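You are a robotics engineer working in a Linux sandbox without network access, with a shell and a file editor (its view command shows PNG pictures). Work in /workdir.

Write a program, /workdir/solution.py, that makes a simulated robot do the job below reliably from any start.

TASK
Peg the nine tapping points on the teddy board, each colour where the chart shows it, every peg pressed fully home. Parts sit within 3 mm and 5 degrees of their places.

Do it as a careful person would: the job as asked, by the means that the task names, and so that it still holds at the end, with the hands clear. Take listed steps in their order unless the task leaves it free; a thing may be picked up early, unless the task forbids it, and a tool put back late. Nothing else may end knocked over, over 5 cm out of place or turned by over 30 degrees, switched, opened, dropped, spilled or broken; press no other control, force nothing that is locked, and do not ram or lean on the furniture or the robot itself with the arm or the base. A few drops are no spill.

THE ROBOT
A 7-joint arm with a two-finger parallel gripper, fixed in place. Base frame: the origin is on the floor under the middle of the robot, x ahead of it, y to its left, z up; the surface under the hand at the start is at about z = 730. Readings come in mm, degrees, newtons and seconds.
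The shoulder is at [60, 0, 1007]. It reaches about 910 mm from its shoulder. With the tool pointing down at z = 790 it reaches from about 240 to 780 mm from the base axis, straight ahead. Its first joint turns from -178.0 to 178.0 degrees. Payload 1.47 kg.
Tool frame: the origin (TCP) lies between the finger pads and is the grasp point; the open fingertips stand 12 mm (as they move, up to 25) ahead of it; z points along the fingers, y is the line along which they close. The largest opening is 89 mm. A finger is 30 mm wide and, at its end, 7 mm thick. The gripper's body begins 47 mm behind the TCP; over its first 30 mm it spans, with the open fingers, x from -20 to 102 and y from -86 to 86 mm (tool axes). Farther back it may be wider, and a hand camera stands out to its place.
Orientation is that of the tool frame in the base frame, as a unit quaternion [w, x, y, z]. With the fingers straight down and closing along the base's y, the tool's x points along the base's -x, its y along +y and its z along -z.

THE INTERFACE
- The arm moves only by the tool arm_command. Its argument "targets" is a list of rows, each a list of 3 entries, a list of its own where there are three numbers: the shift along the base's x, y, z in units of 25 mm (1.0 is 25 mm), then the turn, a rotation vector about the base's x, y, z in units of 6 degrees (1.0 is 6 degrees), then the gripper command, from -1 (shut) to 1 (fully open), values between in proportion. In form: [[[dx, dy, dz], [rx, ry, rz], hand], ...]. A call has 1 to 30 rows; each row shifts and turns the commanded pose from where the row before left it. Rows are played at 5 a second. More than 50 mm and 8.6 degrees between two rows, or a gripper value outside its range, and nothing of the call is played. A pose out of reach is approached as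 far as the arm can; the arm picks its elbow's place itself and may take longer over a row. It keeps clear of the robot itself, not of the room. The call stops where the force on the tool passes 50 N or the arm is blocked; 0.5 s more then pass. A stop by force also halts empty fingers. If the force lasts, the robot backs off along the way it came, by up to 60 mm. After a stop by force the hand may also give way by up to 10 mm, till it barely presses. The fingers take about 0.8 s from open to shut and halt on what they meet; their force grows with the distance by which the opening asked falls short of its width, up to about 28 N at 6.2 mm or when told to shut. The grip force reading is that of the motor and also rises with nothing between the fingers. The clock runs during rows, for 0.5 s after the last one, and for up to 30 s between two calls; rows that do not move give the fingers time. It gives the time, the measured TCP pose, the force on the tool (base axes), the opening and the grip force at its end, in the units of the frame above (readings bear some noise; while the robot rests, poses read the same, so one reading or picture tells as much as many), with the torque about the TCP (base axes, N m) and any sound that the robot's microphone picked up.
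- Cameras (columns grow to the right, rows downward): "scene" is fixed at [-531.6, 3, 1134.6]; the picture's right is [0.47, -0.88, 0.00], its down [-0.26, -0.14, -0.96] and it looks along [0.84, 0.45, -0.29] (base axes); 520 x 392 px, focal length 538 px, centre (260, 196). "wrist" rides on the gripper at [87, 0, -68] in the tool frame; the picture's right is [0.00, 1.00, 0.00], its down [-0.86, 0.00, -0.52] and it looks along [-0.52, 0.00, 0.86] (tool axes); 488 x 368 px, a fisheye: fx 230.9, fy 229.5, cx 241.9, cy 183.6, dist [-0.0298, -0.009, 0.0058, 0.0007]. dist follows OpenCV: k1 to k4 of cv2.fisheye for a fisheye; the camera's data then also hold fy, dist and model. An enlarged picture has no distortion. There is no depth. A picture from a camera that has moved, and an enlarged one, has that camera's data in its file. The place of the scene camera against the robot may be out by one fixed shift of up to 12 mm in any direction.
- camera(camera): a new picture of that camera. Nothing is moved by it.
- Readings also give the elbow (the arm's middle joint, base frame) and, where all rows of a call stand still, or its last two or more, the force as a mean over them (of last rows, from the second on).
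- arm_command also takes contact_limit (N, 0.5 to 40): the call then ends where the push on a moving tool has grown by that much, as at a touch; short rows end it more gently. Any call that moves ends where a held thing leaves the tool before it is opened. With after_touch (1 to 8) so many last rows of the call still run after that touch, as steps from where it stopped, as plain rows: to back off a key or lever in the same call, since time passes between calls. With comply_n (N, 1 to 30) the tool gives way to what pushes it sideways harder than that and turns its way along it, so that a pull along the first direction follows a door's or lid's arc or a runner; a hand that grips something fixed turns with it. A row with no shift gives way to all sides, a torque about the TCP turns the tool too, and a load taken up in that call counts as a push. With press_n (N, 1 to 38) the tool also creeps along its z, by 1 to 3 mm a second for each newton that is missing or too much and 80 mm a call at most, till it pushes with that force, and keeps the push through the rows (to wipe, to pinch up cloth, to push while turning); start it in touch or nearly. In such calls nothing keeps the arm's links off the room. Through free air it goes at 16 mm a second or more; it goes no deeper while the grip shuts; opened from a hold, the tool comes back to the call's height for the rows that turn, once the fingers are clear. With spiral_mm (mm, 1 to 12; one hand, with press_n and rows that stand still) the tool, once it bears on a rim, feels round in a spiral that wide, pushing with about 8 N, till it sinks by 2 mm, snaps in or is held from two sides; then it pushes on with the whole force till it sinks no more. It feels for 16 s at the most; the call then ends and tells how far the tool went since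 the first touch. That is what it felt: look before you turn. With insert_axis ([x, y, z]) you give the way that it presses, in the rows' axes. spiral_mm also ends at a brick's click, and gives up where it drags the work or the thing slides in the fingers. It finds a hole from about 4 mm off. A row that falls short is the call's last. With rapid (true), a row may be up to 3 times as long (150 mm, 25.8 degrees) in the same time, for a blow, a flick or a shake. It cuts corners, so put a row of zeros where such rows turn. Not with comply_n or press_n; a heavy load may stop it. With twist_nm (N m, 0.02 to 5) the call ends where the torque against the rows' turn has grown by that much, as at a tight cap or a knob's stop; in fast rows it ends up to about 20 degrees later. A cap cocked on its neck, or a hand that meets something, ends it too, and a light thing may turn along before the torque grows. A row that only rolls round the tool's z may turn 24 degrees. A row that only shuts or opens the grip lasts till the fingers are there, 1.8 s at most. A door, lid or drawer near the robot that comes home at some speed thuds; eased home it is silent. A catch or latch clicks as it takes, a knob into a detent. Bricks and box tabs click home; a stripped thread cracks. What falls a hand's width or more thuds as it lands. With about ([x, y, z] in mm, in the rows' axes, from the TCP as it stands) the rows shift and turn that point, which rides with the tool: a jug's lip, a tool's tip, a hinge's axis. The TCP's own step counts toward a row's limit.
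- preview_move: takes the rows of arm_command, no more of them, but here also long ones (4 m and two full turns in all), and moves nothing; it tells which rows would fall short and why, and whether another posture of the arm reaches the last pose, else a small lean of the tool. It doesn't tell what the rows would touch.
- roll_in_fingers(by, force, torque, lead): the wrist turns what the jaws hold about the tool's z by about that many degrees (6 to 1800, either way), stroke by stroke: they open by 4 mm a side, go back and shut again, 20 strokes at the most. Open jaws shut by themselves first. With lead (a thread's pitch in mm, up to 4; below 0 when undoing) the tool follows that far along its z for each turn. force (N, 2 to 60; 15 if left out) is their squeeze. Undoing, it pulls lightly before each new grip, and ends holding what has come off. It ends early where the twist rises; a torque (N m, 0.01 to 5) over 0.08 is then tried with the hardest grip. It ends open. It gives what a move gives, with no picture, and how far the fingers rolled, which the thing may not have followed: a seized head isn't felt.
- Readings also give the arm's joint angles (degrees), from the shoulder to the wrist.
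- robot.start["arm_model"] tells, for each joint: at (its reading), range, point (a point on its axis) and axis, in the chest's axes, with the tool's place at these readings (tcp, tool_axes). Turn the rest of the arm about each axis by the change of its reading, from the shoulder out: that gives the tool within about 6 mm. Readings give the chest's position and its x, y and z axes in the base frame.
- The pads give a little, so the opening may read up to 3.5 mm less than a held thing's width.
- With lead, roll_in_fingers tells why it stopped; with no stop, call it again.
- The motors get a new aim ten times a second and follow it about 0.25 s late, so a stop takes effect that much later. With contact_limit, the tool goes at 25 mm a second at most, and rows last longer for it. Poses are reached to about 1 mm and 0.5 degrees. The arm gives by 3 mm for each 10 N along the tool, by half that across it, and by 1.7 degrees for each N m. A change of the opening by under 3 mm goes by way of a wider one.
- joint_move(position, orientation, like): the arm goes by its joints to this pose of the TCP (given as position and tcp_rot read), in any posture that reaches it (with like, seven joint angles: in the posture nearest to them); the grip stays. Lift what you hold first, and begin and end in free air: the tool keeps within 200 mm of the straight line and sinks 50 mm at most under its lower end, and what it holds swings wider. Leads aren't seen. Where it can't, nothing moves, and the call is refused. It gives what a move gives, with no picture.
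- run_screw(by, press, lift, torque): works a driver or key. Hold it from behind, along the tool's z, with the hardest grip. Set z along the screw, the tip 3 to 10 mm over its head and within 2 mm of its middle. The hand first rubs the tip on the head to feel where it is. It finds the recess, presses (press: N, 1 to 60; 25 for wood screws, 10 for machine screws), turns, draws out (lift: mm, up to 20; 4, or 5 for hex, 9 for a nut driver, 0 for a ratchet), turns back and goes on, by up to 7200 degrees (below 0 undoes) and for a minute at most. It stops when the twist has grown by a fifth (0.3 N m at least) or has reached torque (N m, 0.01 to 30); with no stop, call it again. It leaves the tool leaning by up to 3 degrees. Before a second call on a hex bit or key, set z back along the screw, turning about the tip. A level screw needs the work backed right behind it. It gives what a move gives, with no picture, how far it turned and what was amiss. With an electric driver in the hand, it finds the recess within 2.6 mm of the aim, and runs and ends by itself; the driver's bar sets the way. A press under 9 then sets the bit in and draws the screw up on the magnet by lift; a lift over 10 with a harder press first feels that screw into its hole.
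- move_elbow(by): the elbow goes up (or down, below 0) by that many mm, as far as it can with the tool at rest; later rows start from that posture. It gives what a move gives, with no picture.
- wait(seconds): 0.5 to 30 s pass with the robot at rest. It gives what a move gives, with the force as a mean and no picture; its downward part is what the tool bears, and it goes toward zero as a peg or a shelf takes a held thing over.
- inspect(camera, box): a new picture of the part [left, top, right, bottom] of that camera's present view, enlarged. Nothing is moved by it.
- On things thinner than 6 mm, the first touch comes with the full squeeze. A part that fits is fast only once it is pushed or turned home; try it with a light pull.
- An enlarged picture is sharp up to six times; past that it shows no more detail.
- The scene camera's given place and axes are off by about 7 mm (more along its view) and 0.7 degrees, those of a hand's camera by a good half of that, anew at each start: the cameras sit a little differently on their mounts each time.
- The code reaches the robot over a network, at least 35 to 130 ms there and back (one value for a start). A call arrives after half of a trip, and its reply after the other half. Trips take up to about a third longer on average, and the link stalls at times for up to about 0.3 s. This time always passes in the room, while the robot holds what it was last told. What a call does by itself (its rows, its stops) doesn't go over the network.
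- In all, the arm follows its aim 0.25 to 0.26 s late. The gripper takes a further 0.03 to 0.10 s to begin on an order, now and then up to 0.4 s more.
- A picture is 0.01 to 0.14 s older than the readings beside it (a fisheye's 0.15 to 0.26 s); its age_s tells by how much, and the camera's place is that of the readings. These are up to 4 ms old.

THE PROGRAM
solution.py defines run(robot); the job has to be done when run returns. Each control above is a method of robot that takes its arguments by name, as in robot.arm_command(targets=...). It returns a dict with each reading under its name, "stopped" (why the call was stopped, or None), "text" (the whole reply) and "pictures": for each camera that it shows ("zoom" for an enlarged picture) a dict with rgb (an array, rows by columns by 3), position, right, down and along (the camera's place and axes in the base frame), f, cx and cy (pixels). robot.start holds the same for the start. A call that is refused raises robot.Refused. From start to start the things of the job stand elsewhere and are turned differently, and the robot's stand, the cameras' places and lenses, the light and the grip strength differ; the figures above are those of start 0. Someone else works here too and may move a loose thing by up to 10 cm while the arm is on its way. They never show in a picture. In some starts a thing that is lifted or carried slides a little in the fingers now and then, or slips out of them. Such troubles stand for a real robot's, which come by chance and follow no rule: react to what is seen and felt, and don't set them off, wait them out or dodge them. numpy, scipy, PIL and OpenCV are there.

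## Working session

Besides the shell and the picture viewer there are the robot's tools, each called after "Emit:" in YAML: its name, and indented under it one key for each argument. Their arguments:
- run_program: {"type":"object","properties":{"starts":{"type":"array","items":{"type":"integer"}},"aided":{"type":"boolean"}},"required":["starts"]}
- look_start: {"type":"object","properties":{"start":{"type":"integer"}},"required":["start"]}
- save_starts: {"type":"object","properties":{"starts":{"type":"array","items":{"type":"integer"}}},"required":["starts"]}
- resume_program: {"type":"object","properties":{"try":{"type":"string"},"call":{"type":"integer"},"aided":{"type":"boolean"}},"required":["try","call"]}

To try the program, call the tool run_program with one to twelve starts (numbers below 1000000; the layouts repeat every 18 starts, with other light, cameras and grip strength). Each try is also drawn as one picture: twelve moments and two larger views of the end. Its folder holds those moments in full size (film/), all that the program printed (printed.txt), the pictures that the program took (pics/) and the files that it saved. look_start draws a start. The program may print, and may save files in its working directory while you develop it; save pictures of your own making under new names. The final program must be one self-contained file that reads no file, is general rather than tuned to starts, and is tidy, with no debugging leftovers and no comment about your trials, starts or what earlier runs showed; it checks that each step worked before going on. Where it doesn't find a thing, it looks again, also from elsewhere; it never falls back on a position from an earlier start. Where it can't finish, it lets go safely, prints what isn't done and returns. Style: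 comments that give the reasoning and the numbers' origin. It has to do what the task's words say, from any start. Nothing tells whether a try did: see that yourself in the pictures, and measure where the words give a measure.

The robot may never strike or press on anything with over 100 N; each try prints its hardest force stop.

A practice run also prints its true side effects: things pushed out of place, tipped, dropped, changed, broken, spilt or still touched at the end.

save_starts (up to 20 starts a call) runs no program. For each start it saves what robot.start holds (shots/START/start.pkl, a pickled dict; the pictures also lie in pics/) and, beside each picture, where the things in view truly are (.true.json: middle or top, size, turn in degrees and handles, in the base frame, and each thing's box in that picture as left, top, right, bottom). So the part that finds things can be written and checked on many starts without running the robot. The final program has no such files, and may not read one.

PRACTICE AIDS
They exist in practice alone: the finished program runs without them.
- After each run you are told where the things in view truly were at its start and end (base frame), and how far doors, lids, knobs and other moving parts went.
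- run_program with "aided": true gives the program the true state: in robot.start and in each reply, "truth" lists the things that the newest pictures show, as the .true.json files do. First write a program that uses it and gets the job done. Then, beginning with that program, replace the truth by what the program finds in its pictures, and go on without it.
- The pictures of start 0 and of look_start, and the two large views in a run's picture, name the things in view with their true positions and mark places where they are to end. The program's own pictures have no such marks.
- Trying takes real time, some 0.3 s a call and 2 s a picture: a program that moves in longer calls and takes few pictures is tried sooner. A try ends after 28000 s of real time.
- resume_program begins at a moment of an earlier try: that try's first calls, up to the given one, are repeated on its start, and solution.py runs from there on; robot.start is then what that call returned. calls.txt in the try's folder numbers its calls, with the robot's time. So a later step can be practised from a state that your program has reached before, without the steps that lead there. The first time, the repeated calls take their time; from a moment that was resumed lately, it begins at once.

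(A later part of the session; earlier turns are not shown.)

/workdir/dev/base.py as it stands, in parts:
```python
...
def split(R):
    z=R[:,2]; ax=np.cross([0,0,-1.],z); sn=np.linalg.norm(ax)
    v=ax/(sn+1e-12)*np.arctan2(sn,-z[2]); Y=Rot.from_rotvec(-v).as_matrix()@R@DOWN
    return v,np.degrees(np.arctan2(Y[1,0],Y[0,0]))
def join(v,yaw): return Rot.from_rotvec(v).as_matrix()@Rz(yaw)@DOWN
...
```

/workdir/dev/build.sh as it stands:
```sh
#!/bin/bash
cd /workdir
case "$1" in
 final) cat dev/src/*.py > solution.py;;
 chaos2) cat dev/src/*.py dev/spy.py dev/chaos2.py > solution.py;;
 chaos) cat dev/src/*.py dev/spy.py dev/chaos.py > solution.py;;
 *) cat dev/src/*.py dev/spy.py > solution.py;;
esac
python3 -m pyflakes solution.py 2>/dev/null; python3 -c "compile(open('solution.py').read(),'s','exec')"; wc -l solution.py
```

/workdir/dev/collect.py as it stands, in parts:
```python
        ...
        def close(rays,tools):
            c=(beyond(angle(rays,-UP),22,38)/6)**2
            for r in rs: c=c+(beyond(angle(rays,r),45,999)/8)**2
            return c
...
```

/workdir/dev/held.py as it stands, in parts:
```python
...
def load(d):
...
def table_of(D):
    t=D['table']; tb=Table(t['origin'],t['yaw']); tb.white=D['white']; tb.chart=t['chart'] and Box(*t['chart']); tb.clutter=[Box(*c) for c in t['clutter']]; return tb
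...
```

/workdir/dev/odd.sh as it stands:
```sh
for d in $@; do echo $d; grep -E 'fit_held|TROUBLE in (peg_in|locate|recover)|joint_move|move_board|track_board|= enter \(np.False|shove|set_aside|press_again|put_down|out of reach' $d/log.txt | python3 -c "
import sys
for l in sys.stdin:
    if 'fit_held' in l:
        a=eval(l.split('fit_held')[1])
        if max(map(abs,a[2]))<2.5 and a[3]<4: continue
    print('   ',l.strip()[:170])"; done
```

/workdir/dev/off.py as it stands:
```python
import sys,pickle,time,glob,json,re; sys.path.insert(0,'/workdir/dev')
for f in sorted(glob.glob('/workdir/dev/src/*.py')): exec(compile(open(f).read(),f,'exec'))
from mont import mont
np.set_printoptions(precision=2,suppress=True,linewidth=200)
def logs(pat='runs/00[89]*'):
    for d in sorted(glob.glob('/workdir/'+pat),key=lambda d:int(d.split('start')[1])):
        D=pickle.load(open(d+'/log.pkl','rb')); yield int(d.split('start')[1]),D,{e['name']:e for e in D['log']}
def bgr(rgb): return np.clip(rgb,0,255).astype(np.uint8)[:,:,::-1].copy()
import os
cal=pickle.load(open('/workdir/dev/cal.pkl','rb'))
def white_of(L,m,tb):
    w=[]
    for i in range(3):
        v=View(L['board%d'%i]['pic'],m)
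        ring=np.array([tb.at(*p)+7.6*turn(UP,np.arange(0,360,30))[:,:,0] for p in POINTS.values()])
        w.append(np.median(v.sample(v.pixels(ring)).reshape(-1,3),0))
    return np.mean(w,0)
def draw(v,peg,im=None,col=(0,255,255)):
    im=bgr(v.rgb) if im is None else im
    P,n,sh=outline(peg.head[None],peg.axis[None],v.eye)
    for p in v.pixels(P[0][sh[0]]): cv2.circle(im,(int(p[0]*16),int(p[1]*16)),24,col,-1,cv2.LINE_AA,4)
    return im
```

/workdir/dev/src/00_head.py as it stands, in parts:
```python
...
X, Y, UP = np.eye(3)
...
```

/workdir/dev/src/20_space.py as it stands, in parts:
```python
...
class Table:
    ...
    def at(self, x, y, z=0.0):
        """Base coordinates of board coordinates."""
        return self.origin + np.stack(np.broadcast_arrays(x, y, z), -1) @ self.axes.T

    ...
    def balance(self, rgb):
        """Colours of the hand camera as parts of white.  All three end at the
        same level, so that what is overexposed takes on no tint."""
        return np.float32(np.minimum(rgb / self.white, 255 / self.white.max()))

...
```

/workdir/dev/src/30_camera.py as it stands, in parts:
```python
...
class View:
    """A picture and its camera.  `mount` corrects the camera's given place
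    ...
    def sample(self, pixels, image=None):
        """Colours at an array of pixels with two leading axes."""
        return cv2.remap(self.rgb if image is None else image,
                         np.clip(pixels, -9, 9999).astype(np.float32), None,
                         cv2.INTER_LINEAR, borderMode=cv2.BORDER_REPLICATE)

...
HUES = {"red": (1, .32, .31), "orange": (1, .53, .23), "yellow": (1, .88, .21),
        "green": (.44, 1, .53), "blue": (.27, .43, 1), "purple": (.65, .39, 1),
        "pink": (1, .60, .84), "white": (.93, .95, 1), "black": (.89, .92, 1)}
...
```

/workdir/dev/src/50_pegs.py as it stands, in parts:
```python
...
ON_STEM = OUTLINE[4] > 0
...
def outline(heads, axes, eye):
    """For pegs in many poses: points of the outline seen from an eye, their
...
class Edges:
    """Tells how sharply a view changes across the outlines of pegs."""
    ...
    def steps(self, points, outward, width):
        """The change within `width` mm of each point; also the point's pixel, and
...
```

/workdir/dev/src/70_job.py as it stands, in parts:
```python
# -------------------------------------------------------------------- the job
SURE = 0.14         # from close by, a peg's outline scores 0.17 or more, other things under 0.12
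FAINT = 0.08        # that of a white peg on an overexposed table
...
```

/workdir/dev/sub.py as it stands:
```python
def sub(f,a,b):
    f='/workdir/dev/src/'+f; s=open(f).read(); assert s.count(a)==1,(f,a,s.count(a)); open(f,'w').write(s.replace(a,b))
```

Emit:
run_program:
  starts: [112,1085,215,201,1028,1059,1100,1007]
  aided: true

```text
start 112: the program ran to its end; ended at 498 s after 318 calls; force stops 0; side effects: none; picture: runs/028_start112/film.png
truly, at the start (base frame, mm): teddy board middle [460.0, 250.0, 743.0], turned -90.0 degrees; red peg middle [407.0, 17.0, 748.0], turned 110.0 degrees; orange peg middle [305.0, 406.0, 748.0], turned 0.0 degrees; yellow peg middle [609.0, -9.0, 748.0], turned 175.0 degrees; green peg middle [570.0, 422.0, 754.0], turned 90.0 degrees; blue peg middle [439.0, 385.0, 748.0], turned -5.0 degrees; purple peg middle [559.0, 21.0, 748.0], turned -67.0 degrees; pink peg middle [462.0, -8.0, 748.0], turned 176.0 degrees; white peg middle [463.0, 473.0, 748.0], turned -131.0 degrees; black peg middle [653.0, 418.0, 748.0], turned 128.0 degrees; peg strip middle [480.0, 78.0, 740.0], turned -90.0 degrees; flashcards middle [395.0, -65.0, 738.0], turned -84.0 degrees; pocket pad middle [500.0, -70.0, 739.0], turned 90.0 degrees
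truly, at the end (base frame, mm): teddy board middle [460.0, 250.0, 743.0], turned -90.0 degrees; red peg middle [410.0, 337.0, 761.0], turned 105.0 degrees; orange peg middle [572.0, 250.0, 761.0], turned 1.0 degrees; yellow peg middle [543.0, 275.0, 761.0], turned 134.0 degrees; green peg middle [522.0, 193.0, 761.0], turned 84.0 degrees; blue peg middle [499.0, 287.0, 761.0], turned -6.0 degrees; purple peg middle [485.0, 250.0, 761.0], turned -71.0 degrees; pink peg middle [449.0, 250.0, 761.0], turned 138.0 degrees; white peg middle [420.0, 283.0, 761.0], turned -128.0 degrees; black peg middle [386.0, 203.0, 761.0], turned 161.0 degrees; peg strip middle [480.0, 78.0, 740.0], turned -90.0 degrees; peg strip middle [480.0, 423.0, 740.0], turned -90.0 degrees; flashcards middle [395.0, -65.0, 738.0], turned -84.0 degrees; pocket pad middle [500.0, -70.0, 739.0], turned 90.0 degrees; balm tin middle [585.0, -75.0, 739.0], turned -90.0 degrees; points chart middle [781.0, 162.0, 863.0], turned -97.0 degrees
truly, parts that move: mailer left inner wall turns from 90 (shut) to 0 (open) degrees: 0 at the start, 0 to 0 on the way, 0 at the end; mailer left wall top turns from 90 (shut) to 0 (open) degrees: 0 at the start, 0 to 0 on the way, 0 at the end; mailer left lid wing turns from 90 (shut) to 0 (open) degrees: 0 at the start, 0 to 0 on the way, 0 at the end; mailer left back ear turns from 90 (shut) to 0 (open) degrees: 0 at the start, 0 to 0 on the way, 0 at the end
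all nine pegs are home
t=498 calls=318 cpu=43 tries 111111111

start 1085: the program ran to its end; ended at 467 s after 280 calls; force stops 0; side effects: none; picture: runs/028_start1085/film.png
truly, at the start (base frame, mm): teddy board middle [250.0, 460.0, 743.0], turned 0.0 degrees; red peg middle [499.0, 564.0, 748.0], turned 80.0 degrees; orange peg middle [98.0, 332.0, 748.0], turned 91.0 degrees; yellow peg middle [483.0, 624.0, 748.0], turned 32.0 degrees; green peg middle [38.0, 485.0, 748.0], turned -68.0 degrees; blue peg middle [106.0, 415.0, 753.0], turned -84.0 degrees; purple peg middle [401.0, 622.0, 748.0], turned 21.0 degrees; pink peg middle [503.0, 472.0, 748.0], turned 134.0 degrees; white peg middle [96.0, 293.0, 748.0], turned 165.0 degrees; black peg middle [50.0, 631.0, 748.0], turned -23.0 degrees; peg strip middle [422.0, 480.0, 740.0], turned 0.0 degrees; peg strip middle [78.0, 480.0, 740.0], turned 0.0 degrees; flashcards middle [565.0, 395.0, 738.0], turned 6.0 degrees; pocket pad middle [570.0, 500.0, 739.0], turned 180.0 degrees; balm tin middle [575.0, 585.0, 739.0], turned 0.0 degrees; points chart middle [326.0, 781.0, 863.0], turned 10.0 degrees
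truly, at the end (base frame, mm): teddy board middle [250.0, 460.0, 743.0], turned 0.0 degrees; red peg middle [163.0, 410.0, 761.0], turned 67.0 degrees; orange peg middle [250.0, 572.0, 761.0], turned 86.0 degrees; yellow peg middle [225.0, 543.0, 761.0], turned -48.0 degrees; green peg middle [307.0, 522.0, 761.0], turned -80.0 degrees; blue peg middle [213.0, 499.0, 761.0], turned -80.0 degrees; purple peg middle [250.0, 485.0, 761.0], turned 16.0 degrees; pink peg middle [250.0, 449.0, 761.0], turned 126.0 degrees; white peg middle [217.0, 420.0, 761.0], turned 166.0 degrees; black peg middle [297.0, 386.0, 761.0], turned -16.0 degrees; peg strip middle [78.0, 480.0, 740.0], turned 0.0 degrees; peg strip middle [422.0, 480.0, 740.0], turned 0.0 degrees; points chart middle [326.0, 781.0, 863.0], turned 10.0 degrees; flashcards middle [565.0, 395.0, 738.0], turned 6.0 degrees; pocket pad middle [570.0, 500.0, 739.0], turned 180.0 degrees; balm tin middle [575.0, 585.0, 739.0], turned 0.0 degrees
truly, parts that move: mailer left inner wall turns from 90 (shut) to 0 (open) degrees: 0 at the start, 0 to 0 on the way, 0 at the end; mailer left front ear turns from 90 (shut) to 0 (open) degrees: -0 at the start, -0 to -0 on the way, -0 at the end; mailer left wall top turns from 90 (shut) to 0 (open) degrees: 0 at the start, 0 to 0 on the way, 0 at the end; mailer left outer wall turns from 90 (shut) to 0 (open) degrees: 0 at the start, 0 to 0 on the way, 0 at the end; mailer left back ear turns from 90 (shut) to 0 (open) degrees: 0 at the start, 0 to 0 on the way, 0 at the end; mailer left lid wing turns from 90 (shut) to 0 (open) degrees: 0 at the start, 0 to 0 on the way, 0 at the end
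all nine pegs are home
t=467 calls=280 cpu=41 tries 111111111

start 215: the program ran to its end; ended at 551 s after 353 calls; force stops 0; side effects: none; picture: runs/028_start215/film.png
truly, at the start (base frame, mm): teddy board middle [350.0, 460.0, 743.0], turned 0.0 degrees; red peg middle [601.0, 535.0, 748.0], turned 26.0 degrees; orange peg middle [137.0, 574.0, 748.0], turned -23.0 degrees; yellow peg middle [485.0, 528.0, 748.0], turned 123.0 degrees; green peg middle [326.0, 283.0, 748.0], turned 167.0 degrees; blue peg middle [215.0, 456.0, 748.0], turned -154.0 degrees; purple peg middle [486.0, 466.0, 748.0], turned -116.0 degrees; pink peg middle [590.0, 506.0, 739.0], turned -82.0 degrees; white peg middle [192.0, 300.0, 748.0], turned -127.0 degrees; black peg middle [122.0, 635.0, 748.0], turned 123.0 degrees; peg strip middle [178.0, 480.0, 740.0], turned 0.0 degrees
truly, at the end (base frame, mm): teddy board middle [350.0, 460.0, 743.0], turned 0.0 degrees; red peg middle [263.0, 410.0, 761.0], turned 4.0 degrees; orange peg middle [350.0, 572.0, 761.0], turned -51.0 degrees; yellow peg middle [325.0, 543.0, 761.0], turned 136.0 degrees; green peg middle [407.0, 522.0, 761.0], turned 156.0 degrees; blue peg middle [313.0, 499.0, 761.0], turned -150.0 degrees; purple peg middle [350.0, 485.0, 761.0], turned -115.0 degrees; pink peg middle [350.0, 449.0, 761.0], turned 145.0 degrees; white peg middle [317.0, 420.0, 761.0], turned -124.0 degrees; black peg middle [397.0, 386.0, 761.0], turned 117.0 degrees; peg strip middle [178.0, 480.0, 740.0], turned 0.0 degrees; peg strip middle [531.0, 490.0, 740.0], turned 2.0 degrees; flashcards middle [665.0, 395.0, 738.0], turned 6.0 degrees; points chart middle [395.0, 776.0, 863.0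], turned 8.0 degrees; pocket pad middle [670.0, 500.0, 739.0], turned 180.0 degrees
truly, parts that move: mailer left inner wall turns from 90 (shut) to 0 (open) degrees: 0 at the start, 0 to 0 on the way, 0 at the end; mailer left front ear turns from 90 (shut) to 0 (open) degrees: -0 at the start, -0 to -0 on the way, -0 at the end; mailer left wall top turns from 90 (shut) to 0 (open) degrees: 0 at the start, 0 to 0 on the way, 0 at the end; mailer left outer wall turns from 90 (shut) to 0 (open) degrees: 0 at the start, 0 to 0 on the way, 0 at the end; mailer left back ear turns from 90 (shut) to 0 (open) degrees: 0 at the start, 0 to 0 on the way, 0 at the end
all nine pegs are home
t=550 calls=353 cpu=47 tries 111111311

start 201: the program ran to its end; ended at 516 s after 337 calls; force stops 0; side effects: none; picture: runs/028_start201/film.png
truly, at the start (base frame, mm): teddy board middle [250.0, 460.0, 743.0], turned 0.0 degrees; red peg middle [494.0, 407.0, 748.0], turned -136.0 degrees; orange peg middle [50.0, 316.0, 748.0], turned 169.0 degrees; yellow peg middle [471.0, 374.0, 739.0], turned 85.0 degrees; green peg middle [103.0, 623.0, 748.0], turned 142.0 degrees; blue peg middle [115.0, 429.0, 748.0], turned -103.0 degrees; purple peg middle [491.0, 640.0, 748.0], turned 26.0 degrees; pink peg middle [497.0, 491.0, 748.0], turned 37.0 degrees; white peg middle [24.0, 409.0, 748.0], turned 69.0 degrees; black peg middle [25.0, 540.0, 748.0], turned 137.0 degrees; peg strip middle [78.0, 480.0, 740.0], turned 0.0 degrees; points chart middle [244.0, 780.0, 863.0], turned 5.0 degrees
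truly, at the end (base frame, mm): teddy board middle [250.0, 460.0, 743.0], turned 0.0 degrees; red peg middle [163.0, 410.0, 761.0], turned -143.0 degrees; orange peg middle [250.0, 572.0, 761.0], turned 168.0 degrees; yellow peg middle [225.0, 543.0, 761.0], turned -29.0 degrees; green peg middle [307.0, 522.0, 761.0], turned 141.0 degrees; blue peg middle [213.0, 499.0, 761.0], turned -105.0 degrees; purple peg middle [250.0, 485.0, 761.0], turned 10.0 degrees; pink peg middle [250.0, 449.0, 761.0], turned 31.0 degrees; white peg middle [217.0, 420.0, 761.0], turned 62.0 degrees; black peg middle [297.0, 386.0, 761.0], turned 136.0 degrees; peg strip middle [78.0, 480.0, 740.0], turned 0.0 degrees; peg strip middle [409.0, 489.0, 740.0], turned -1.0 degrees; points chart middle [244.0, 780.0, 863.0], turned 5.0 degrees; flashcards middle [565.0, 395.0, 738.0], turned 6.0 degrees; pocket pad middle [570.0, 500.0, 739.0], turned 180.0 degrees; balm tin middle [575.0, 585.0, 739.0], turned 0.0 degrees
truly, parts that move: mailer left inner wall turns from 90 (shut) to 0 (open) degrees: 0 at the start, 0 to 0 on the way, 0 at the end; mailer left wall top turns from 90 (shut) to 0 (open) degrees: 0 at the start, 0 to 0 on the way, 0 at the end; mailer left front ear turns from 90 (shut) to 0 (open) degrees: -0 at the start, -0 to -0 on the way, -0 at the end; mailer left outer wall turns from 90 (shut) to 0 (open) degrees: 0 at the start, 0 to 0 on the way, 0 at the end; mailer left lid wing turns from 90 (shut) to 0 (open) degrees: 0 at the start, 0 to 0 on the way, 0 at the end
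all nine pegs are home
t=516 calls=337 cpu=45 tries 112111111

start 1028: the program ran to its end; ended at 494 s after 319 calls; force stops 0; side effects: none; picture: runs/028_start1028/film.png
truly, at the start (base frame, mm): teddy board middle [400.0, 460.0, 743.0], turned 0.0 degrees; red peg middle [450.0, 279.0, 748.0], turned 16.0 degrees; orange peg middle [343.0, 642.0, 748.0], turned 73.0 degrees; yellow peg middle [541.0, 323.0, 748.0], turned 167.0 degrees; green peg middle [178.0, 534.0, 748.0], turned 9.0 degrees; blue peg middle [261.0, 435.0, 748.0], turned 63.0 degrees; purple peg middle [596.0, 635.0, 748.0], turned 33.0 degrees; pink peg middle [536.0, 430.0, 748.0], turned -73.0 degrees; white peg middle [195.0, 645.0, 748.0], turned -82.0 degrees; black peg middle [189.0, 605.0, 748.0], turned 20.0 degrees; peg strip middle [228.0, 480.0, 740.0], turned 0.0 degrees
truly, at the end (base frame, mm): teddy board middle [400.0, 460.0, 743.0], turned 0.0 degrees; red peg middle [313.0, 410.0, 761.0], turned 15.0 degrees; orange peg middle [400.0, 572.0, 761.0], turned 63.0 degrees; yellow peg middle [375.0, 543.0, 761.0], turned -132.0 degrees; green peg middle [457.0, 522.0, 761.0], turned -9.0 degrees; blue peg middle [363.0, 499.0, 761.0], turned 69.0 degrees; purple peg middle [400.0, 485.0, 761.0], turned 147.0 degrees; pink peg middle [400.0, 449.0, 761.0], turned -76.0 degrees; white peg middle [367.0, 420.0, 761.0], turned -79.0 degrees; black peg middle [447.0, 386.0, 761.0], turned 27.0 degrees; peg strip middle [228.0, 480.0, 740.0], turned 0.0 degrees; points chart middle [412.0, 791.0, 863.0], turned 2.0 degrees; peg strip middle [572.0, 480.0, 740.0], turned 0.0 degrees
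truly, parts that move: mailer left inner wall turns from 90 (shut) to 0 (open) degrees: 0 at the start, 0 to 0 on the way, 0 at the end; mailer left outer wall turns from 90 (shut) to 0 (open) degrees: 0 at the start, 0 to 0 on the way, 0 at the end; mailer left wall top turns from 90 (shut) to 0 (open) degrees: 0 at the start, 0 to 0 on the way, 0 at the end; mailer left front ear turns from 90 (shut) to 0 (open) degrees: -0 at the start, -0 to -0 on the way, -0 at the end; mailer left back ear turns from 90 (shut) to 0 (open) degrees: 0 at the start, 0 to 0 on the way, 0 at the end
all nine pegs are home
t=494 calls=319 cpu=40 tries 111111111

start 1059: the program ran to its end; ended at 522 s after 328 calls; force stops 0; side effects: none; picture: runs/028_start1059/film.png
truly, at the start (base frame, mm): teddy board middle [337.0, 489.0, 743.0], turned 0.0 degrees; red peg middle [472.0, 413.0, 748.0], turned 95.0 degrees; orange peg middle [382.0, 666.0, 748.0], turned 94.0 degrees; yellow peg middle [589.0, 477.0, 748.0], turned 109.0 degrees; green peg middle [180.0, 376.0, 748.0], turned 100.0 degrees; blue peg middle [126.0, 636.0, 748.0], turned 152.0 degrees; purple peg middle [584.0, 522.0, 748.0], turned 137.0 degrees; pink peg middle [476.0, 539.0, 748.0], turned 177.0 degrees; white peg middle [227.0, 678.0, 748.0], turned -103.0 degrees; black peg middle [443.0, 680.0, 748.0], turned -27.0 degrees; peg strip middle [178.0, 530.0, 740.0], turned 0.0 degrees
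truly, at the end (base frame, mm): teddy board middle [337.0, 489.0, 743.0], turned 0.0 degrees; red peg middle [250.0, 439.0, 761.0], turned 101.0 degrees; orange peg middle [338.0, 601.0, 761.0], turned 109.0 degrees; yellow peg middle [312.0, 572.0, 761.0], turned -158.0 degrees; green peg middle [394.0, 551.0, 761.0], turned 100.0 degrees; blue peg middle [300.0, 528.0, 761.0], turned 154.0 degrees; purple peg middle [337.0, 514.0, 761.0], turned 131.0 degrees; pink peg middle [337.0, 478.0, 761.0], turned -131.0 degrees; white peg middle [304.0, 449.0, 761.0], turned -106.0 degrees; black peg middle [384.0, 415.0, 761.0], turned -64.0 degrees; peg strip middle [522.0, 530.0, 740.0], turned 0.0 degrees; peg strip middle [178.0, 530.0, 740.0], turned 0.0 degrees; flashcards middle [665.0, 445.0, 738.0], turned 6.0 degrees; pocket pad middle [670.0, 550.0, 739.0], turned 180.0 degrees; balm tin middle [675.0, 635.0, 739.0], turned 0.0 degrees
truly, parts that move: mailer left inner wall turns from 90 (shut) to 0 (open) degrees: 0 at the start, 0 to 0 on the way, 0 at the end; mailer left front ear turns from 90 (shut) to 0 (open) degrees: -0 at the start, -0 to -0 on the way, -0 at the end; mailer left wall top turns from 90 (shut) to 0 (open) degrees: 0 at the start, 0 to 0 on the way, 0 at the end; mailer left outer wall turns from 90 (shut) to 0 (open) degrees: 0 at the start, 0 to 0 on the way, 0 at the end
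all nine pegs are home
t=522 calls=328 cpu=43 tries 111111111

start 1100: the program ran to its end; ended at 468 s after 297 calls; force stops 0; side effects: none; picture: runs/028_start1100/film.png
truly, at the start (base frame, mm): teddy board middle [400.0, 460.0, 743.0], turned 0.0 degrees; red peg middle [450.0, 279.0, 748.0], turned 16.0 degrees; orange peg middle [344.0, 642.0, 748.0], turned 73.0 degrees; yellow peg middle [541.0, 323.0, 748.0], turned 167.0 degrees; green peg middle [178.0, 534.0, 748.0], turned 9.0 degrees; blue peg middle [261.0, 435.0, 748.0], turned 63.0 degrees; purple peg middle [597.0, 635.0, 748.0], turned 33.0 degrees; pink peg middle [536.0, 430.0, 748.0], turned -74.0 degrees; white peg middle [195.0, 645.0, 748.0], turned -82.0 degrees; black peg middle [189.0, 605.0, 748.0], turned 20.0 degrees; peg strip middle [228.0, 480.0, 740.0], turned 0.0 degrees
truly, at the end (base frame, mm): teddy board middle [400.0, 460.0, 743.0], turned 0.0 degrees; red peg middle [313.0, 410.0, 761.0], turned 21.0 degrees; orange peg middle [400.0, 572.0, 761.0], turned 63.0 degrees; yellow peg middle [375.0, 543.0, 761.0], turned 170.0 degrees; green peg middle [457.0, 522.0, 761.0], turned 12.0 degrees; blue peg middle [363.0, 499.0, 761.0], turned 68.0 degrees; purple peg middle [400.0, 485.0, 761.0], turned 55.0 degrees; pink peg middle [400.0, 449.0, 761.0], turned -79.0 degrees; white peg middle [367.0, 420.0, 761.0], turned -77.0 degrees; black peg middle [447.0, 386.0, 761.0], turned 17.0 degrees; peg strip middle [228.0, 480.0, 740.0], turned 0.0 degrees; points chart middle [412.0, 791.0, 863.0], turned 2.0 degrees; peg strip middle [572.0, 480.0, 740.0], turned 0.0 degrees
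truly, parts that move: mailer left inner wall turns from 90 (shut) to 0 (open) degrees: 0 at the start, 0 to 0 on the way, 0 at the end; mailer left outer wall turns from 90 (shut) to 0 (open) degrees: 0 at the start, 0 to 0 on the way, 0 at the end; mailer left wall top turns from 90 (shut) to 0 (open) degrees: 0 at the start, 0 to 0 on the way, 0 at the end; mailer left front ear turns from 90 (shut) to 0 (open) degrees: -0 at the start, -0 to -0 on the way, -0 at the end; mailer left back ear turns from 90 (shut) to 0 (open) degrees: 0 at the start, 0 to 0 on the way, 0 at the end
all nine pegs are home
t=468 calls=297 cpu=39 tries 111111111

start 1007: the program ran to its end; ended at 560 s after 358 calls; force stops 0; side effects: none; picture: runs/028_start1007/film.png
truly, at the start (base frame, mm): teddy board middle [350.0, 460.0, 743.0], turned 0.0 degrees; red peg middle [601.0, 535.0, 748.0], turned 26.0 degrees; orange peg middle [137.0, 574.0, 748.0], turned -23.0 degrees; yellow peg middle [485.0, 528.0, 748.0], turned 123.0 degrees; green peg middle [326.0, 283.0, 748.0], turned 167.0 degrees; blue peg middle [215.0, 456.0, 748.0], turned -154.0 degrees; purple peg middle [486.0, 466.0, 748.0], turned -116.0 degrees; pink peg middle [590.0, 506.0, 739.0], turned -82.0 degrees; white peg middle [192.0, 300.0, 748.0], turned -127.0 degrees; black peg middle [122.0, 635.0, 748.0], turned 123.0 degrees; peg strip middle [178.0, 480.0, 740.0], turned 0.0 degrees; peg strip middle [531.0, 490.0, 740.0], turned 2.0 degrees
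truly, at the end (base frame, mm): teddy board middle [350.0, 459.0, 743.0], turned 0.0 degrees; red peg middle [263.0, 410.0, 761.0], turned 76.0 degrees; orange peg middle [350.0, 571.0, 761.0], turned -40.0 degrees; yellow peg middle [325.0, 543.0, 761.0], turned 120.0 degrees; green peg middle [407.0, 522.0, 761.0], turned 170.0 degrees; blue peg middle [313.0, 499.0, 761.0], turned -148.0 degrees; purple peg middle [350.0, 484.0, 761.0], turned -122.0 degrees; pink peg middle [350.0, 449.0, 761.0], turned 123.0 degrees; white peg middle [317.0, 420.0, 761.0], turned -122.0 degrees; black peg middle [397.0, 385.0, 761.0], turned 125.0 degrees; peg strip middle [178.0, 480.0, 740.0], turned 0.0 degrees; peg strip middle [531.0, 490.0, 740.0], turned 2.0 degrees; flashcards middle [665.0, 395.0, 738.0], turned 6.0 degrees; points chart middle [395.0, 776.0, 863.0], turned 8.0 degrees; pocket pad middle [670.0, 500.0, 739.0], turned 180.0 degrees
truly, parts that move: mailer left inner wall turns from 90 (shut) to 0 (open) degrees: 0 at the start, 0 to 0 on the way, 0 at the end; mailer left front ear turns from 90 (shut) to 0 (open) degrees: -0 at the start, -0 to -0 on the way, -0 at the end; mailer left wall top turns from 90 (shut) to 0 (open) degrees: 0 at the start, 0 to 0 on the way, 0 at the end; mailer left outer wall turns from 90 (shut) to 0 (open) degrees: 0 at the start, 0 to 0 on the way, 0 at the end; mailer left back ear turns from 90 (shut) to 0 (open) degrees: 0 at the start, 0 to 0 on the way, 0 at the end
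all nine pegs are home
t=560 calls=358 cpu=46 tries 111111311
```

```bash
cd /workdir; bash dev/odd.sh runs/028*; for d in runs/028*; do echo -n "$d "; grep -A0 -B1 '^= locate' $d/log.txt | grep possible_pegs | python3 -c "
import sys
o={}
for l in sys.stdin:
    a=eval(l.split('possible_pegs')[1]); o.setdefault(a[0],[]).append(a[1][0][0] if a[1] else None)
print(' '.join('%s %s'%(k[:3],min(v)) for k,v in o.items()))"; done; grep -h '^= prepare' runs/028*/log.txt | cut -c1-110
```

```text
runs/028_start1007
    put_down pink cpu 43
    press_again pink cpu 45
runs/028_start1028
    ~ fit_held ([12.1, -0.0, 20.5], 37.7, [-1.6, -0.5, 2.8], 4.6)
runs/028_start1059
runs/028_start1085
runs/028_start1100
runs/028_start112
    #1 joint_move [21.3, -29.7, 0.3, 125.3, 0.2, 84.3, -158.6]
runs/028_start201
    #224 t349 13 [-92.3, -78.5, -42.9]  -> [-30.2, 327.8, 813.1] F [-0.7, -0.6, -0.5] gap 24.8  out of reach, approached as far as the arm can: row 10 (row 10: the arm would 
    put_down yellow cpu 43
runs/028_start215
    #141 joint_move [53.3, 5.0, 0.6, 112.6, 0.1, 62.5, -36.3]
    put_down pink cpu 44
    press_again pink cpu 46
runs/028_start1007 red 0.34 ora 0.31 whi 0.19 bla 0.26 yel 0.26 gre 0.28 blu 0.25 pur 0.28 pin 0.19
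runs/028_start1028 ora 0.32 yel 0.34 bla 0.31 red 0.35 gre 0.35 blu 0.3 pin 0.2 whi 0.26 pur 0.34
runs/028_start1059 yel 0.29 blu 0.27 pur 0.3 red 0.33 ora 0.3 gre 0.32 pin 0.14 whi 0.25 bla 0.32
runs/028_start1085 red 0.38 pin 0.16 ora 0.34 yel 0.3 gre 0.32 blu 0.35 pur 0.28 whi 0.21 bla 0.35
runs/028_start1100 yel 0.34 red 0.37 ora 0.34 gre 0.3 blu 0.31 pin 0.23 whi 0.18 bla 0.28 pur 0.36
runs/028_start112 ora 0.3 yel 0.24 whi 0.15 red 0.29 gre 0.26 blu 0.27 pur 0.27 pin 0.17 bla 0.3
runs/028_start201 red 0.36 yel 0.24 pin 0.17 ora 0.34 gre 0.32 blu 0.3 pur 0.35 whi 0.19 bla 0.33
runs/028_start215 red 0.35 ora 0.32 pin 0.18 bla 0.25 yel 0.25 gre 0.28 blu 0.31 pur 0.28 whi 0.28
= prepare ([350.9, 459.3, 757.1], -0.1, [-0.5, 1.2, 0.0, -0.0, -0.3, -0.0], 7, {'yellow': 'err [0.9, -1.0, 0.3
= prepare ([400.4, 460.6, 757.2], 0.0, [-4.1, 1.7, -3.3, -0.1, 0.1, 0.3], 7, {'red': 'err [0.2, 0.3, -0.9] til
= prepare ([337.2, 488.2, 756.9], -0.2, [-2.6, 0.4, -1.2, 0.1, -0.4, -0.3], 7, {'red': 'err [-1.0, -0.8, 0.2] 
= prepare ([251.2, 459.7, 757.1], -0.0, [-2.5, -0.4, 0.7, -0.1, 0.2, 0.2], 7, {'orange': 'err [0.9, 0.4, 0.2] 
= prepare ([400.4, 460.8, 756.9], 0.0, [-2.6, 0.9, -1.7, -0.1, -0.4, 0.3], 7, {'red': 'err [0.1, 0.9, -0.7] ti
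= prepare ([460.3, 250.7, 756.8], 270.0, [-0.5, 1.7, -1.1, -0.1, -0.2, -0.3], 7, {'red': 'err [0.3, 0.3, -1.3]
= prepare ([249.6, 459.7, 757.1], 0.0, [4.8, 3.1, -1.1, 0.2, -0.2, -0.0], 7, {'orange': 'err [0.1, -0.6, 0.3] 
= prepare ([350.1, 459.1, 757.1], -0.0, [-5.2, 1.9, 10.5, -0.5, -0.1, 0.0], 7, {'yellow': 'err [-0.1, -1.0, 2.
```

View /workdir/runs/028_start112/film.png

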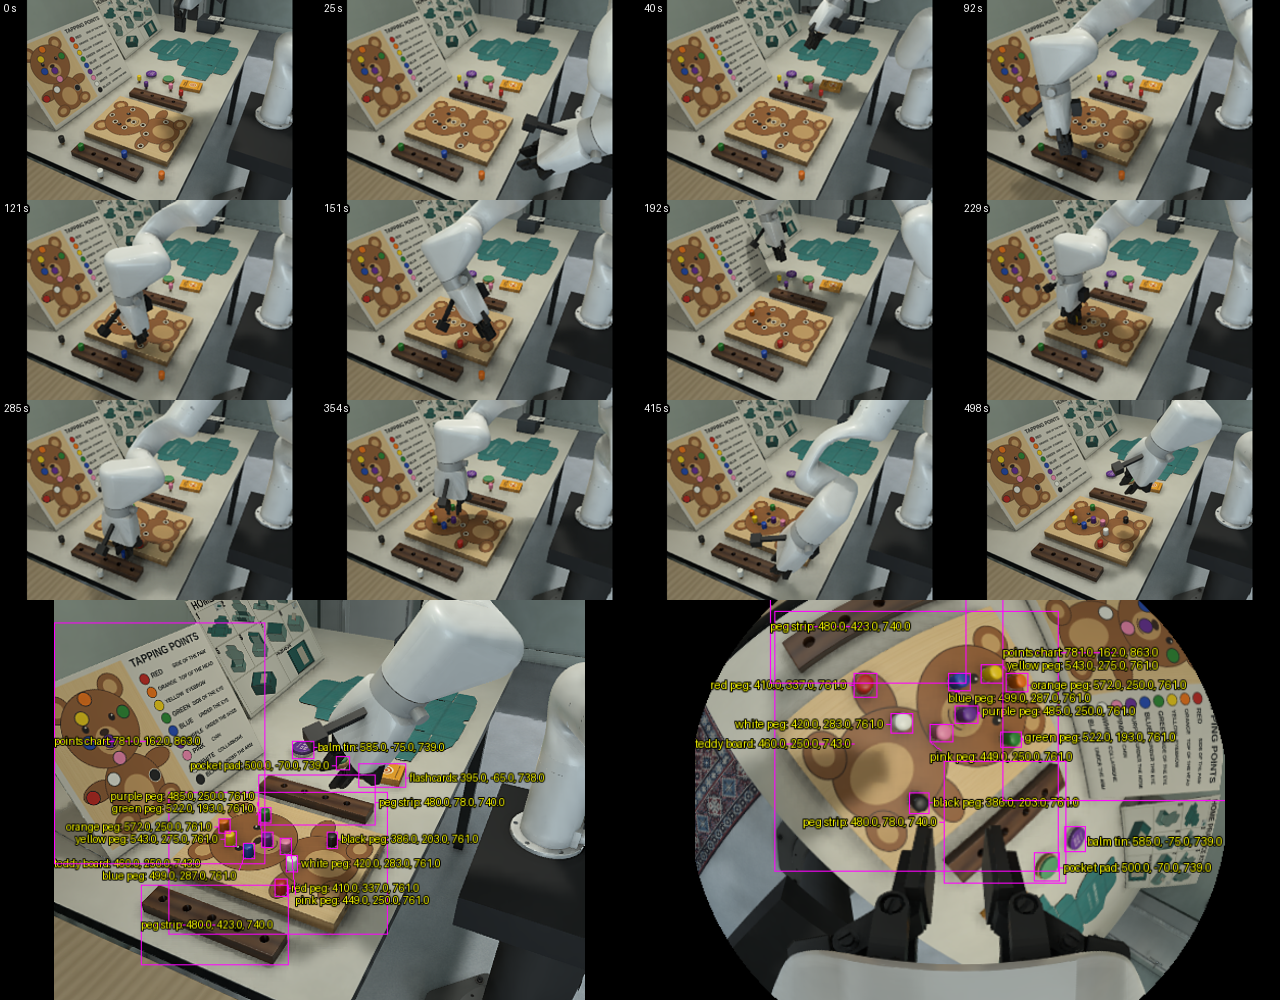

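```bash
cd /workdir; export OMP_NUM_THREADS=1; cat > dev/t44.py <<'E'
__name__='x'; exec(open('/workdir/dev/held.py').read())
C=[]
for d in sorted(glob.glob('/workdir/runs/01[2-4]*')+glob.glob('/workdir/runs/028*')):
    D=load(d); L=D['L']; tb=table_of(D); seen=set()
    for i,l in enumerate(L):
        if l.startswith('= locate'):
            a=eval(l[9:]); 
            if a[0] in seen: continue
            seen.add(a[0])
            ns=[int(re.match(r'   #(\d+)',x)[1]) for x in L[max(0,i-12):i] if 'inspect' in x][-2:]
            sc=eval(L[i-1].split('possible_pegs')[1])[1]
            C.append(dict(d=d.split('/')[-1],colour=a[0],head=tb.at(*a[1]),tilt=sc[0][2],score=sc[0][0],pics=[{**D['P'][n]['pic'],'rgb':cv2.imencode('.png',D['P'][n]['pic']['rgb'])[1]} for n in ns],mount=D['mount'],table=D['table'],white=D['white']))
pickle.dump(C,open('/workdir/dev/close.pkl','wb')); print(len(C))
E
python3 dev/t44.py; cat > dev/t45.py <<'E'
__name__='x'; exec(open('/workdir/dev/held.py').read())
C=pickle.load(open('/workdir/dev/close.pkl','rb'))
def views(c): return [View({**p,'rgb':cv2.imdecode(p['rgb'],1)},c['mount']) for p in c['pics']]
for col in HUES:
    T=[];E=[];S=[]
    for c in C:
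        if c['colour']!=col or c['tilt']>8: continue
        tb=table_of(c); S.append(c['score'])
        for v in views(c):
            e=Edges(v,tb); P,o,sh=outline(c['head'][None],-UP[None],v.eye); ed,mid,bes=e.steps(P,o,0.3)
            rgb=tb.balance(v.sample(mid-bes,e.rgb))[0][~ON_STEM]; T.append(rgb/rgb.max(1,keepdims=True)); E.append((ed/(ed+0.06))[0][~ON_STEM].mean())
    M=np.array([np.median(t,0) for t in T]); A=np.concatenate(T)
    print(col,HUES[col],np.median(A,0),'sd between',M.std(0),'within',np.mean([t.std(0) for t in T],0),'edge',np.mean(E).round(2),'score',np.percentile(S,[0,10,50]))
E
python3 dev/t45.py
```

```text
243
red (1, 0.32, 0.31) [1.   0.4  0.39] sd between [0.   0.03 0.04] within [0.   0.14 0.15] edge 0.76 score [0.28 0.32 0.34]
orange (1, 0.53, 0.23) [1.   0.56 0.3 ] sd between [0.   0.03 0.07] within [0.   0.06 0.15] edge 0.73 score [0.23 0.27 0.32]
yellow (1, 0.88, 0.21) [1.   0.88 0.25] sd between [0.   0.01 0.06] within [0.   0.02 0.14] edge 0.74 score [0.22 0.26 0.32]
green (0.44, 1, 0.53) [0.52 1.   0.58] sd between [0.05 0.   0.05] within [0.13 0.   0.11] edge 0.73 score [0.21 0.27 0.32]
blue (0.27, 0.43, 1) [0.31 0.46 1.  ] sd between [0.06 0.04 0.  ] within [0.14 0.09 0.  ] edge 0.73 score [0.23 0.25 0.31]
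purple (0.65, 0.39, 1) [0.71 0.47 1.  ] sd between [0.03 0.05 0.  ] within [0.08 0.15 0.  ] edge 0.74 score [0.25 0.27 0.3 ]
pink (1, 0.6, 0.84) [1.   0.62 0.83] sd between [0.   0.02 0.02] within [0.   0.05 0.03] edge 0.68 score [0.14 0.18 0.21]
white (0.93, 0.95, 1) [0.94 0.96 1.  ] sd between [0.03 0.02 0.01] within [0.04 0.02 0.01] edge 0.59 score [0.16 0.18 0.23]
black (0.89, 0.92, 1) [0.96 0.97 1.  ] sd between [0.03 0.02 0.01] within [0.05 0.03 0.02] edge 0.78 score [0.2  0.26 0.33]
```

```bash
cd /workdir; python3 - <<'E'
exec(open('/workdir/dev/sub.py').read())
sub('70_job.py',"SURE = 0.14         # from close by, a peg's outline scores 0.17 or more, other things under 0.12","SURE = 0.13         # from close by, a peg's outline scores 0.14 or more, other things under 0.12")
E
bash dev/build.sh; echo 'SURE=0.235' >> solution.py
```

```text
1803 solution.py
```

Emit:
run_program:
  starts: [112,1054]
  aided: true

```text
start 112: the program ran to its end; ended at 869 s after 526 calls; force stops 0; side effects: none; picture: runs/029_start112/film.png
truly, at the start (base frame, mm): teddy board middle [460.0, 250.0, 743.0], turned -90.0 degrees; red peg middle [407.0, 17.0, 748.0], turned 110.0 degrees; orange peg middle [305.0, 406.0, 748.0], turned 0.0 degrees; yellow peg middle [609.0, -9.0, 748.0], turned 175.0 degrees; green peg middle [570.0, 422.0, 754.0], turned 90.0 degrees; blue peg middle [439.0, 385.0, 748.0], turned -5.0 degrees; purple peg middle [559.0, 21.0, 748.0], turned -67.0 degrees; pink peg middle [462.0, -8.0, 748.0], turned 176.0 degrees; white peg middle [463.0, 473.0, 748.0], turned -131.0 degrees; black peg middle [653.0, 418.0, 748.0], turned 128.0 degrees; peg strip middle [480.0, 78.0, 740.0], turned -90.0 degrees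; flashcards middle [395.0, -65.0, 738.0], turned -84.0 degrees; pocket pad middle [500.0, -70.0, 739.0], turned 90.0 degrees
truly, at the end (base frame, mm): teddy board middle [460.0, 250.0, 743.0], turned -90.0 degrees; red peg middle [410.0, 337.0, 761.0], turned 112.0 degrees; orange peg middle [572.0, 250.0, 761.0], turned -6.0 degrees; yellow peg middle [543.0, 275.0, 761.0], turned 129.0 degrees; green peg middle [522.0, 193.0, 761.0], turned 86.0 degrees; blue peg middle [499.0, 287.0, 761.0], turned -2.0 degrees; purple peg middle [485.0, 250.0, 761.0], turned -103.0 degrees; pink peg middle [449.0, 250.0, 761.0], turned 138.0 degrees; white peg middle [420.0, 283.0, 761.0], turned -133.0 degrees; black peg middle [386.0, 203.0, 761.0], turned 157.0 degrees; peg strip middle [480.0, 78.0, 740.0], turned -90.0 degrees; peg strip middle [480.0, 422.0, 740.0], turned -90.0 degrees; flashcards middle [395.0, -65.0, 738.0], turned -84.0 degrees; pocket pad middle [500.0, -70.0, 739.0], turned 90.0 degrees; balm tin middle [585.0, -75.0, 739.0], turned -90.0 degrees; points chart middle [781.0, 162.0, 863.0], turned -97.0 degrees
truly, parts that move: mailer left inner wall turns from 90 (shut) to 0 (open) degrees: 0 at the start, 0 to 0 on the way, 0 at the end; mailer left wall top turns from 90 (shut) to 0 (open) degrees: 0 at the start, 0 to 0 on the way, 0 at the end; mailer left lid wing turns from 90 (shut) to 0 (open) degrees: 0 at the start, 0 to 0 on the way, 0 at the end; mailer left back ear turns from 90 (shut) to 0 (open) degrees: 0 at the start, 0 to 0 on the way, 0 at the end; mailer lid turns from 90 (shut) to 0 (open) degrees: -0 at the start, -0 to -0 on the way, -0 at the end; mailer tuck flap turns from 90 (shut) to 0 (open) degrees: -0 at the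 start, -0 to -0 on the way, -0 at the end; mailer left outer wall turns from 90 (shut) to 0 (open) degrees: 0 at the start, 0 to 0 on the way, 0 at the end; mailer left front ear turns from 90 (shut) to 0 (open) degrees: -0 at the start, -0 to -0 on the way, -0 at the end
looking closer at: orange
all nine pegs are home
t=869 calls=526 cpu=62 tries 121111111

start 1054: the program ran to its end; ended at 842 s after 514 calls; force stops 0; side effects: none; picture: runs/029_start1054/film.png
truly, at the start (base frame, mm): teddy board middle [410.0, -450.0, 743.0], turned -90.0 degrees; red peg middle [453.0, -687.0, 748.0], turned 19.0 degrees; orange peg middle [414.0, -258.0, 754.0], turned 56.0 degrees; yellow peg middle [380.0, -587.0, 748.0], turned 88.0 degrees; green peg middle [508.0, -311.0, 748.0], turned -102.0 degrees; blue peg middle [237.0, -300.0, 748.0], turned -166.0 degrees; purple peg middle [346.0, -588.0, 748.0], turned 107.0 degrees; pink peg middle [280.0, -626.0, 748.0], turned 6.0 degrees; white peg middle [332.0, -301.0, 748.0], turned -61.0 degrees; black peg middle [253.0, -232.0, 748.0], turned -30.0 degrees; peg strip middle [505.0, -259.0, 740.0], turned -91.0 degrees
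truly, at the end (base frame, mm): teddy board middle [410.0, -450.0, 743.0], turned -90.0 degrees; red peg middle [360.0, -363.0, 761.0], turned 61.0 degrees; orange peg middle [522.0, -450.0, 761.0], turned 48.0 degrees; yellow peg middle [493.0, -425.0, 761.0], turned 84.0 degrees; green peg middle [472.0, -507.0, 761.0], turned -101.0 degrees; blue peg middle [449.0, -413.0, 761.0], turned -163.0 degrees; purple peg middle [435.0, -450.0, 761.0], turned 106.0 degrees; pink peg middle [399.0, -450.0, 761.0], turned -49.0 degrees; white peg middle [370.0, -417.0, 761.0], turned -63.0 degrees; black peg middle [336.0, -497.0, 761.0], turned -23.0 degrees; peg strip middle [505.0, -259.0, 740.0], turned -91.0 degrees; points chart middle [717.0, -539.0, 863.0], turned -86.0 degrees; peg strip middle [430.0, -622.0, 740.0], turned -90.0 degrees
truly, parts that move: mailer left inner wall turns from 90 (shut) to 0 (open) degrees: 0 at the start, 0 to 0 on the way, 0 at the end; mailer left wall top turns from 90 (shut) to 0 (open) degrees: 0 at the start, 0 to 0 on the way, 0 at the end; mailer left front ear turns from 90 (shut) to 0 (open) degrees: -0 at the start, -0 to -0 on the way, -0 at the end
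all nine pegs are home
t=842 calls=514 cpu=61 tries 111111111
```

```bash
cd /workdir; for d in runs/029*; do echo $d; grep -E "possible_pegs \('(pink|white)|= locate \('(pink|white)|~ fit [a-z]* 2 " $d/log.txt | cut -c1-220; done; bash dev/odd.sh runs/029*
```

```text
runs/029_start1054
  ~ possible_pegs ('pink', [(0.17, [176.2, -130.7, -2.3], 0), (0.17, [176.3, -130.7, -2.8], 0)])
  ~ possible_pegs ('white', [(0.31, [-148.8, -78.2, -2.4], 0)])
  ~ possible_pegs ('pink', [(0.2, [176.1, -130.1, -2.6], 0)])
  ~ possible_pegs ('pink', [(0.21, [176.2, -130.4, -1.8], 0)])
  ~ possible_pegs ('pink', [(0.17, [176.5, -131.0, -2.1], 0)])
  ~ possible_pegs ('pink', [(0.22, [176.2, -130.6, -1.5], 0)])
  ~ possible_pegs ('pink', [(0.19, [176.2, -130.4, -2.5], 0), (0.19, [176.2, -130.4, -2.6], 0)])
  ~ possible_pegs ('pink', [(0.23, [176.3, -130.2, -1.4], 0)])
  ~ possible_pegs ('pink', [(0.2, [176.1, -130.3, -1.7], 0)])
  ~ possible_pegs ('pink', [(0.16, [176.3, -130.9, -2.5], 0)])
  ~ possible_pegs ('pink', [(0.21, [176.4, -130.8, -2.3], 0)])
= locate ('pink', [176.3, -130.2, -1.4], 'err [0.9, 0.4, 0.5] tilt 0.4/0')
  ~ possible_pegs ('pink', [(0.19, [176.2, -130.4, -2.0], 0)])
  ~ possible_pegs ('pink', [(0.16, [176.2, -130.8, -1.2], 0)])
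  ~ possible_pegs ('pink', [(0.21, [176.1, -130.5, -2.3], 0)])
  ~ possible_pegs ('pink', [(0.19, [176.4, -130.4, -1.9], 0), (0.18, [176.5, -130.2, -2.8], 0)])
  ~ possible_pegs ('pink', [(0.23, [176.2, -130.5, -2.0], 0)])
  ~ possible_pegs ('pink', [(0.2, [176.3, -130.4, -1.9], 0)])
  ~ possible_pegs ('pink', [(0.16, [176.3, -130.9, -2.6], 0)])
  ~ possible_pegs ('pink', [(0.21, [176.4, -130.6, -1.8], 0)])
= locate ('pink', [176.2, -130.5, -2.0], 'err [0.7, 0.4, -0.1] tilt 0.2/0')
  ~ possible_pegs ('white', [(0.27, [-148.4, -78.6, -2.1], 0), (0.27, [-148.5, -78.6, -2.0], 0)])
= locate ('white', [-148.4, -78.6, -2.1], 'err [0.2, 0.1, -0.2] tilt 0.3/0')
  ~ fit green 2 0.25 [-0.1, 0.6, 0.9] 0.2
  ~ fit white 2 0.32 [-0.1, 0.1, 0.1] 0.2
  ~ fit blue 2 0.33 [-0.3, 0.1, 1.1] 0.2
  ~ fit purple 2 0.27 [-0.2, 0.4, 0.8] 0.1
  ~ fit orange 2 0.18 [-0.2, 0.5, 1.8] 0.1
  ~ fit pink 2 0.26 [-0.4, 0.3, 0.7] 0.1
  ~ fit black 2 0.25 [0.1, -0.2, 0.3] 0.2
  ~ fit red 2 0.21 [-0.0, 0.1, 0.7] 0.1
  ~ fit yellow 2 0.29 [-0.1, 0.2, 1.2] 0.1
runs/029_start112
  ~ possible_pegs ('pink', [(0.15, [258.1, 1.9, -1.9], 0)])
  ~ possible_pegs ('white', [(0.21, [-223.7, 2.9, -2.5], 0)])
  ~ possible_pegs ('pink', [(0.19, [258.3, 2.1, -1.9], 0)])
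  ~ possible_pegs ('pink', [(0.16, [258.2, 2.1, -1.4], 0)])
  ~ possible_pegs ('pink', [(0.18, [258.0, 2.1, -2.6], 0)])
  ~ possible_pegs ('pink', [(0.16, [258.2, 1.8, -2.5], 0)])
  ~ possible_pegs ('pink', [(0.16, [257.5, 1.9, -1.8], 0)])
  ~ possible_pegs ('pink', [(0.12, [258.1, 1.8, -2.2], 0)])
  ~ possible_pegs ('pink', [(0.19, [257.9, 1.9, -2.3], 0)])
= locate ('pink', [257.9, 1.9, -2.3], 'err [0.3, 0.6, -0.4] tilt 0.2/0')
  ~ possible_pegs ('white', [(0.16, [-223.1, 3.3, -2.3], 0)])
  ~ possible_pegs ('white', [(0.09, [-226.2, -8.2, -4.4], 33)])
  ~ possible_pegs ('white', [(0.15, [-223.2, 3.1, -1.8], 0), (0.06, [-222.2, 8.0, 6.7], 3)])
  ~ possible_pegs ('white', [(0.19, [-223.2, 2.8, -1.5], 0), (0.16, [220.8, -307.1, 25.2], 55)])
  ~ possible_pegs ('white', [(0.13, [-223.3, 2.9, -1.9], 0)])
  ~ possible_pegs ('white', [])
  ~ possible_pegs ('white', [(0.17, [-222.9, 3.0, -0.5], 0)])
  ~ possible_pegs ('white', [])
= locate ('white', [-223.1, 3.3, -2.3], 'err [0.6, 0.6, -0.4] tilt 0.1/0')
  ~ fit green 2 0.24 [-0.0, 0.4, 0.1] 0.2
  ~ fit orange 2 0.14 [-0.1, 0.3, 0.8] 0.0
  ~ fit pink 2 0.2 [-0.3, 0.4, 1.2] 0.1
  ~ fit black 2 0.25 [0.1, 0.2, -0.5] 0.1
  ~ fit red 2 0.18 [0.2, 0.4, 0.8] 0.2
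  ~ fit white 2 0.27 [-0.1, 0.3, 0.5] 0.0
  ~ fit yellow 2 0.22 [-0.2, 0.2, 1.6] 0.0
  ~ fit purple 2 0.23 [0.1, 0.5, 0.8] 0.2
  ~ fit blue 2 0.29 [-0.0, 0.4, 1.4] 0.1
  ~ fit green 2 0.23 [1.2, 0.1, -0.7] 0.1
  ~ fit pink 2 0.2 [0.4, 0.2, 0.9] 0.1
  ~ fit black 2 0.22 [0.7, -0.4, -1.3] 1.9
  ~ fit orange 2 0.14 [-0.2, 0.0, 1.2] 0.2
  ~ fit red 2 0.19 [0.6, 0.4, -0.4] 0.3
  ~ fit white 2 0.25 [0.2, 0.1, 0.3] 0.1
  ~ fit yellow 2 0.22 [0.3, 0.0, 1.6] 0.1
  ~ fit purple 2 0.23 [0.6, 0.2, 0.3] 0.1
  ~ fit blue 2 0.3 [0.4, 0.3, 0.9] 0.1
runs/029_start1054
    #1 joint_move [-12.9, -14.6, 0.9, 120.0, 0.3, 74.6, 167.8]
    #48 joint_move [-57.3, 12.9, 0.3, 102.6, -0.1, 64.4, -57.0]
    #71 joint_move [-58.9, 13.1, 2.0, 102.3, -0.6, 64.8, -56.7]
    #346 joint_move [-58.6, 12.9, 1.6, 102.7, -0.4, 64.3, -56.8]
runs/029_start112
    #1 joint_move [21.8, -29.8, -0.1, 125.4, 0.0, 84.1, -158.4]
    #350 joint_move [36.7, -8.3, -0.4, 127.8, 0.1, 60.4, 36.3]
    #445 joint_move [37.4, -8.1, -0.9, 127.5, -0.3, 60.6, 36.6]
    press_again orange cpu 61
```

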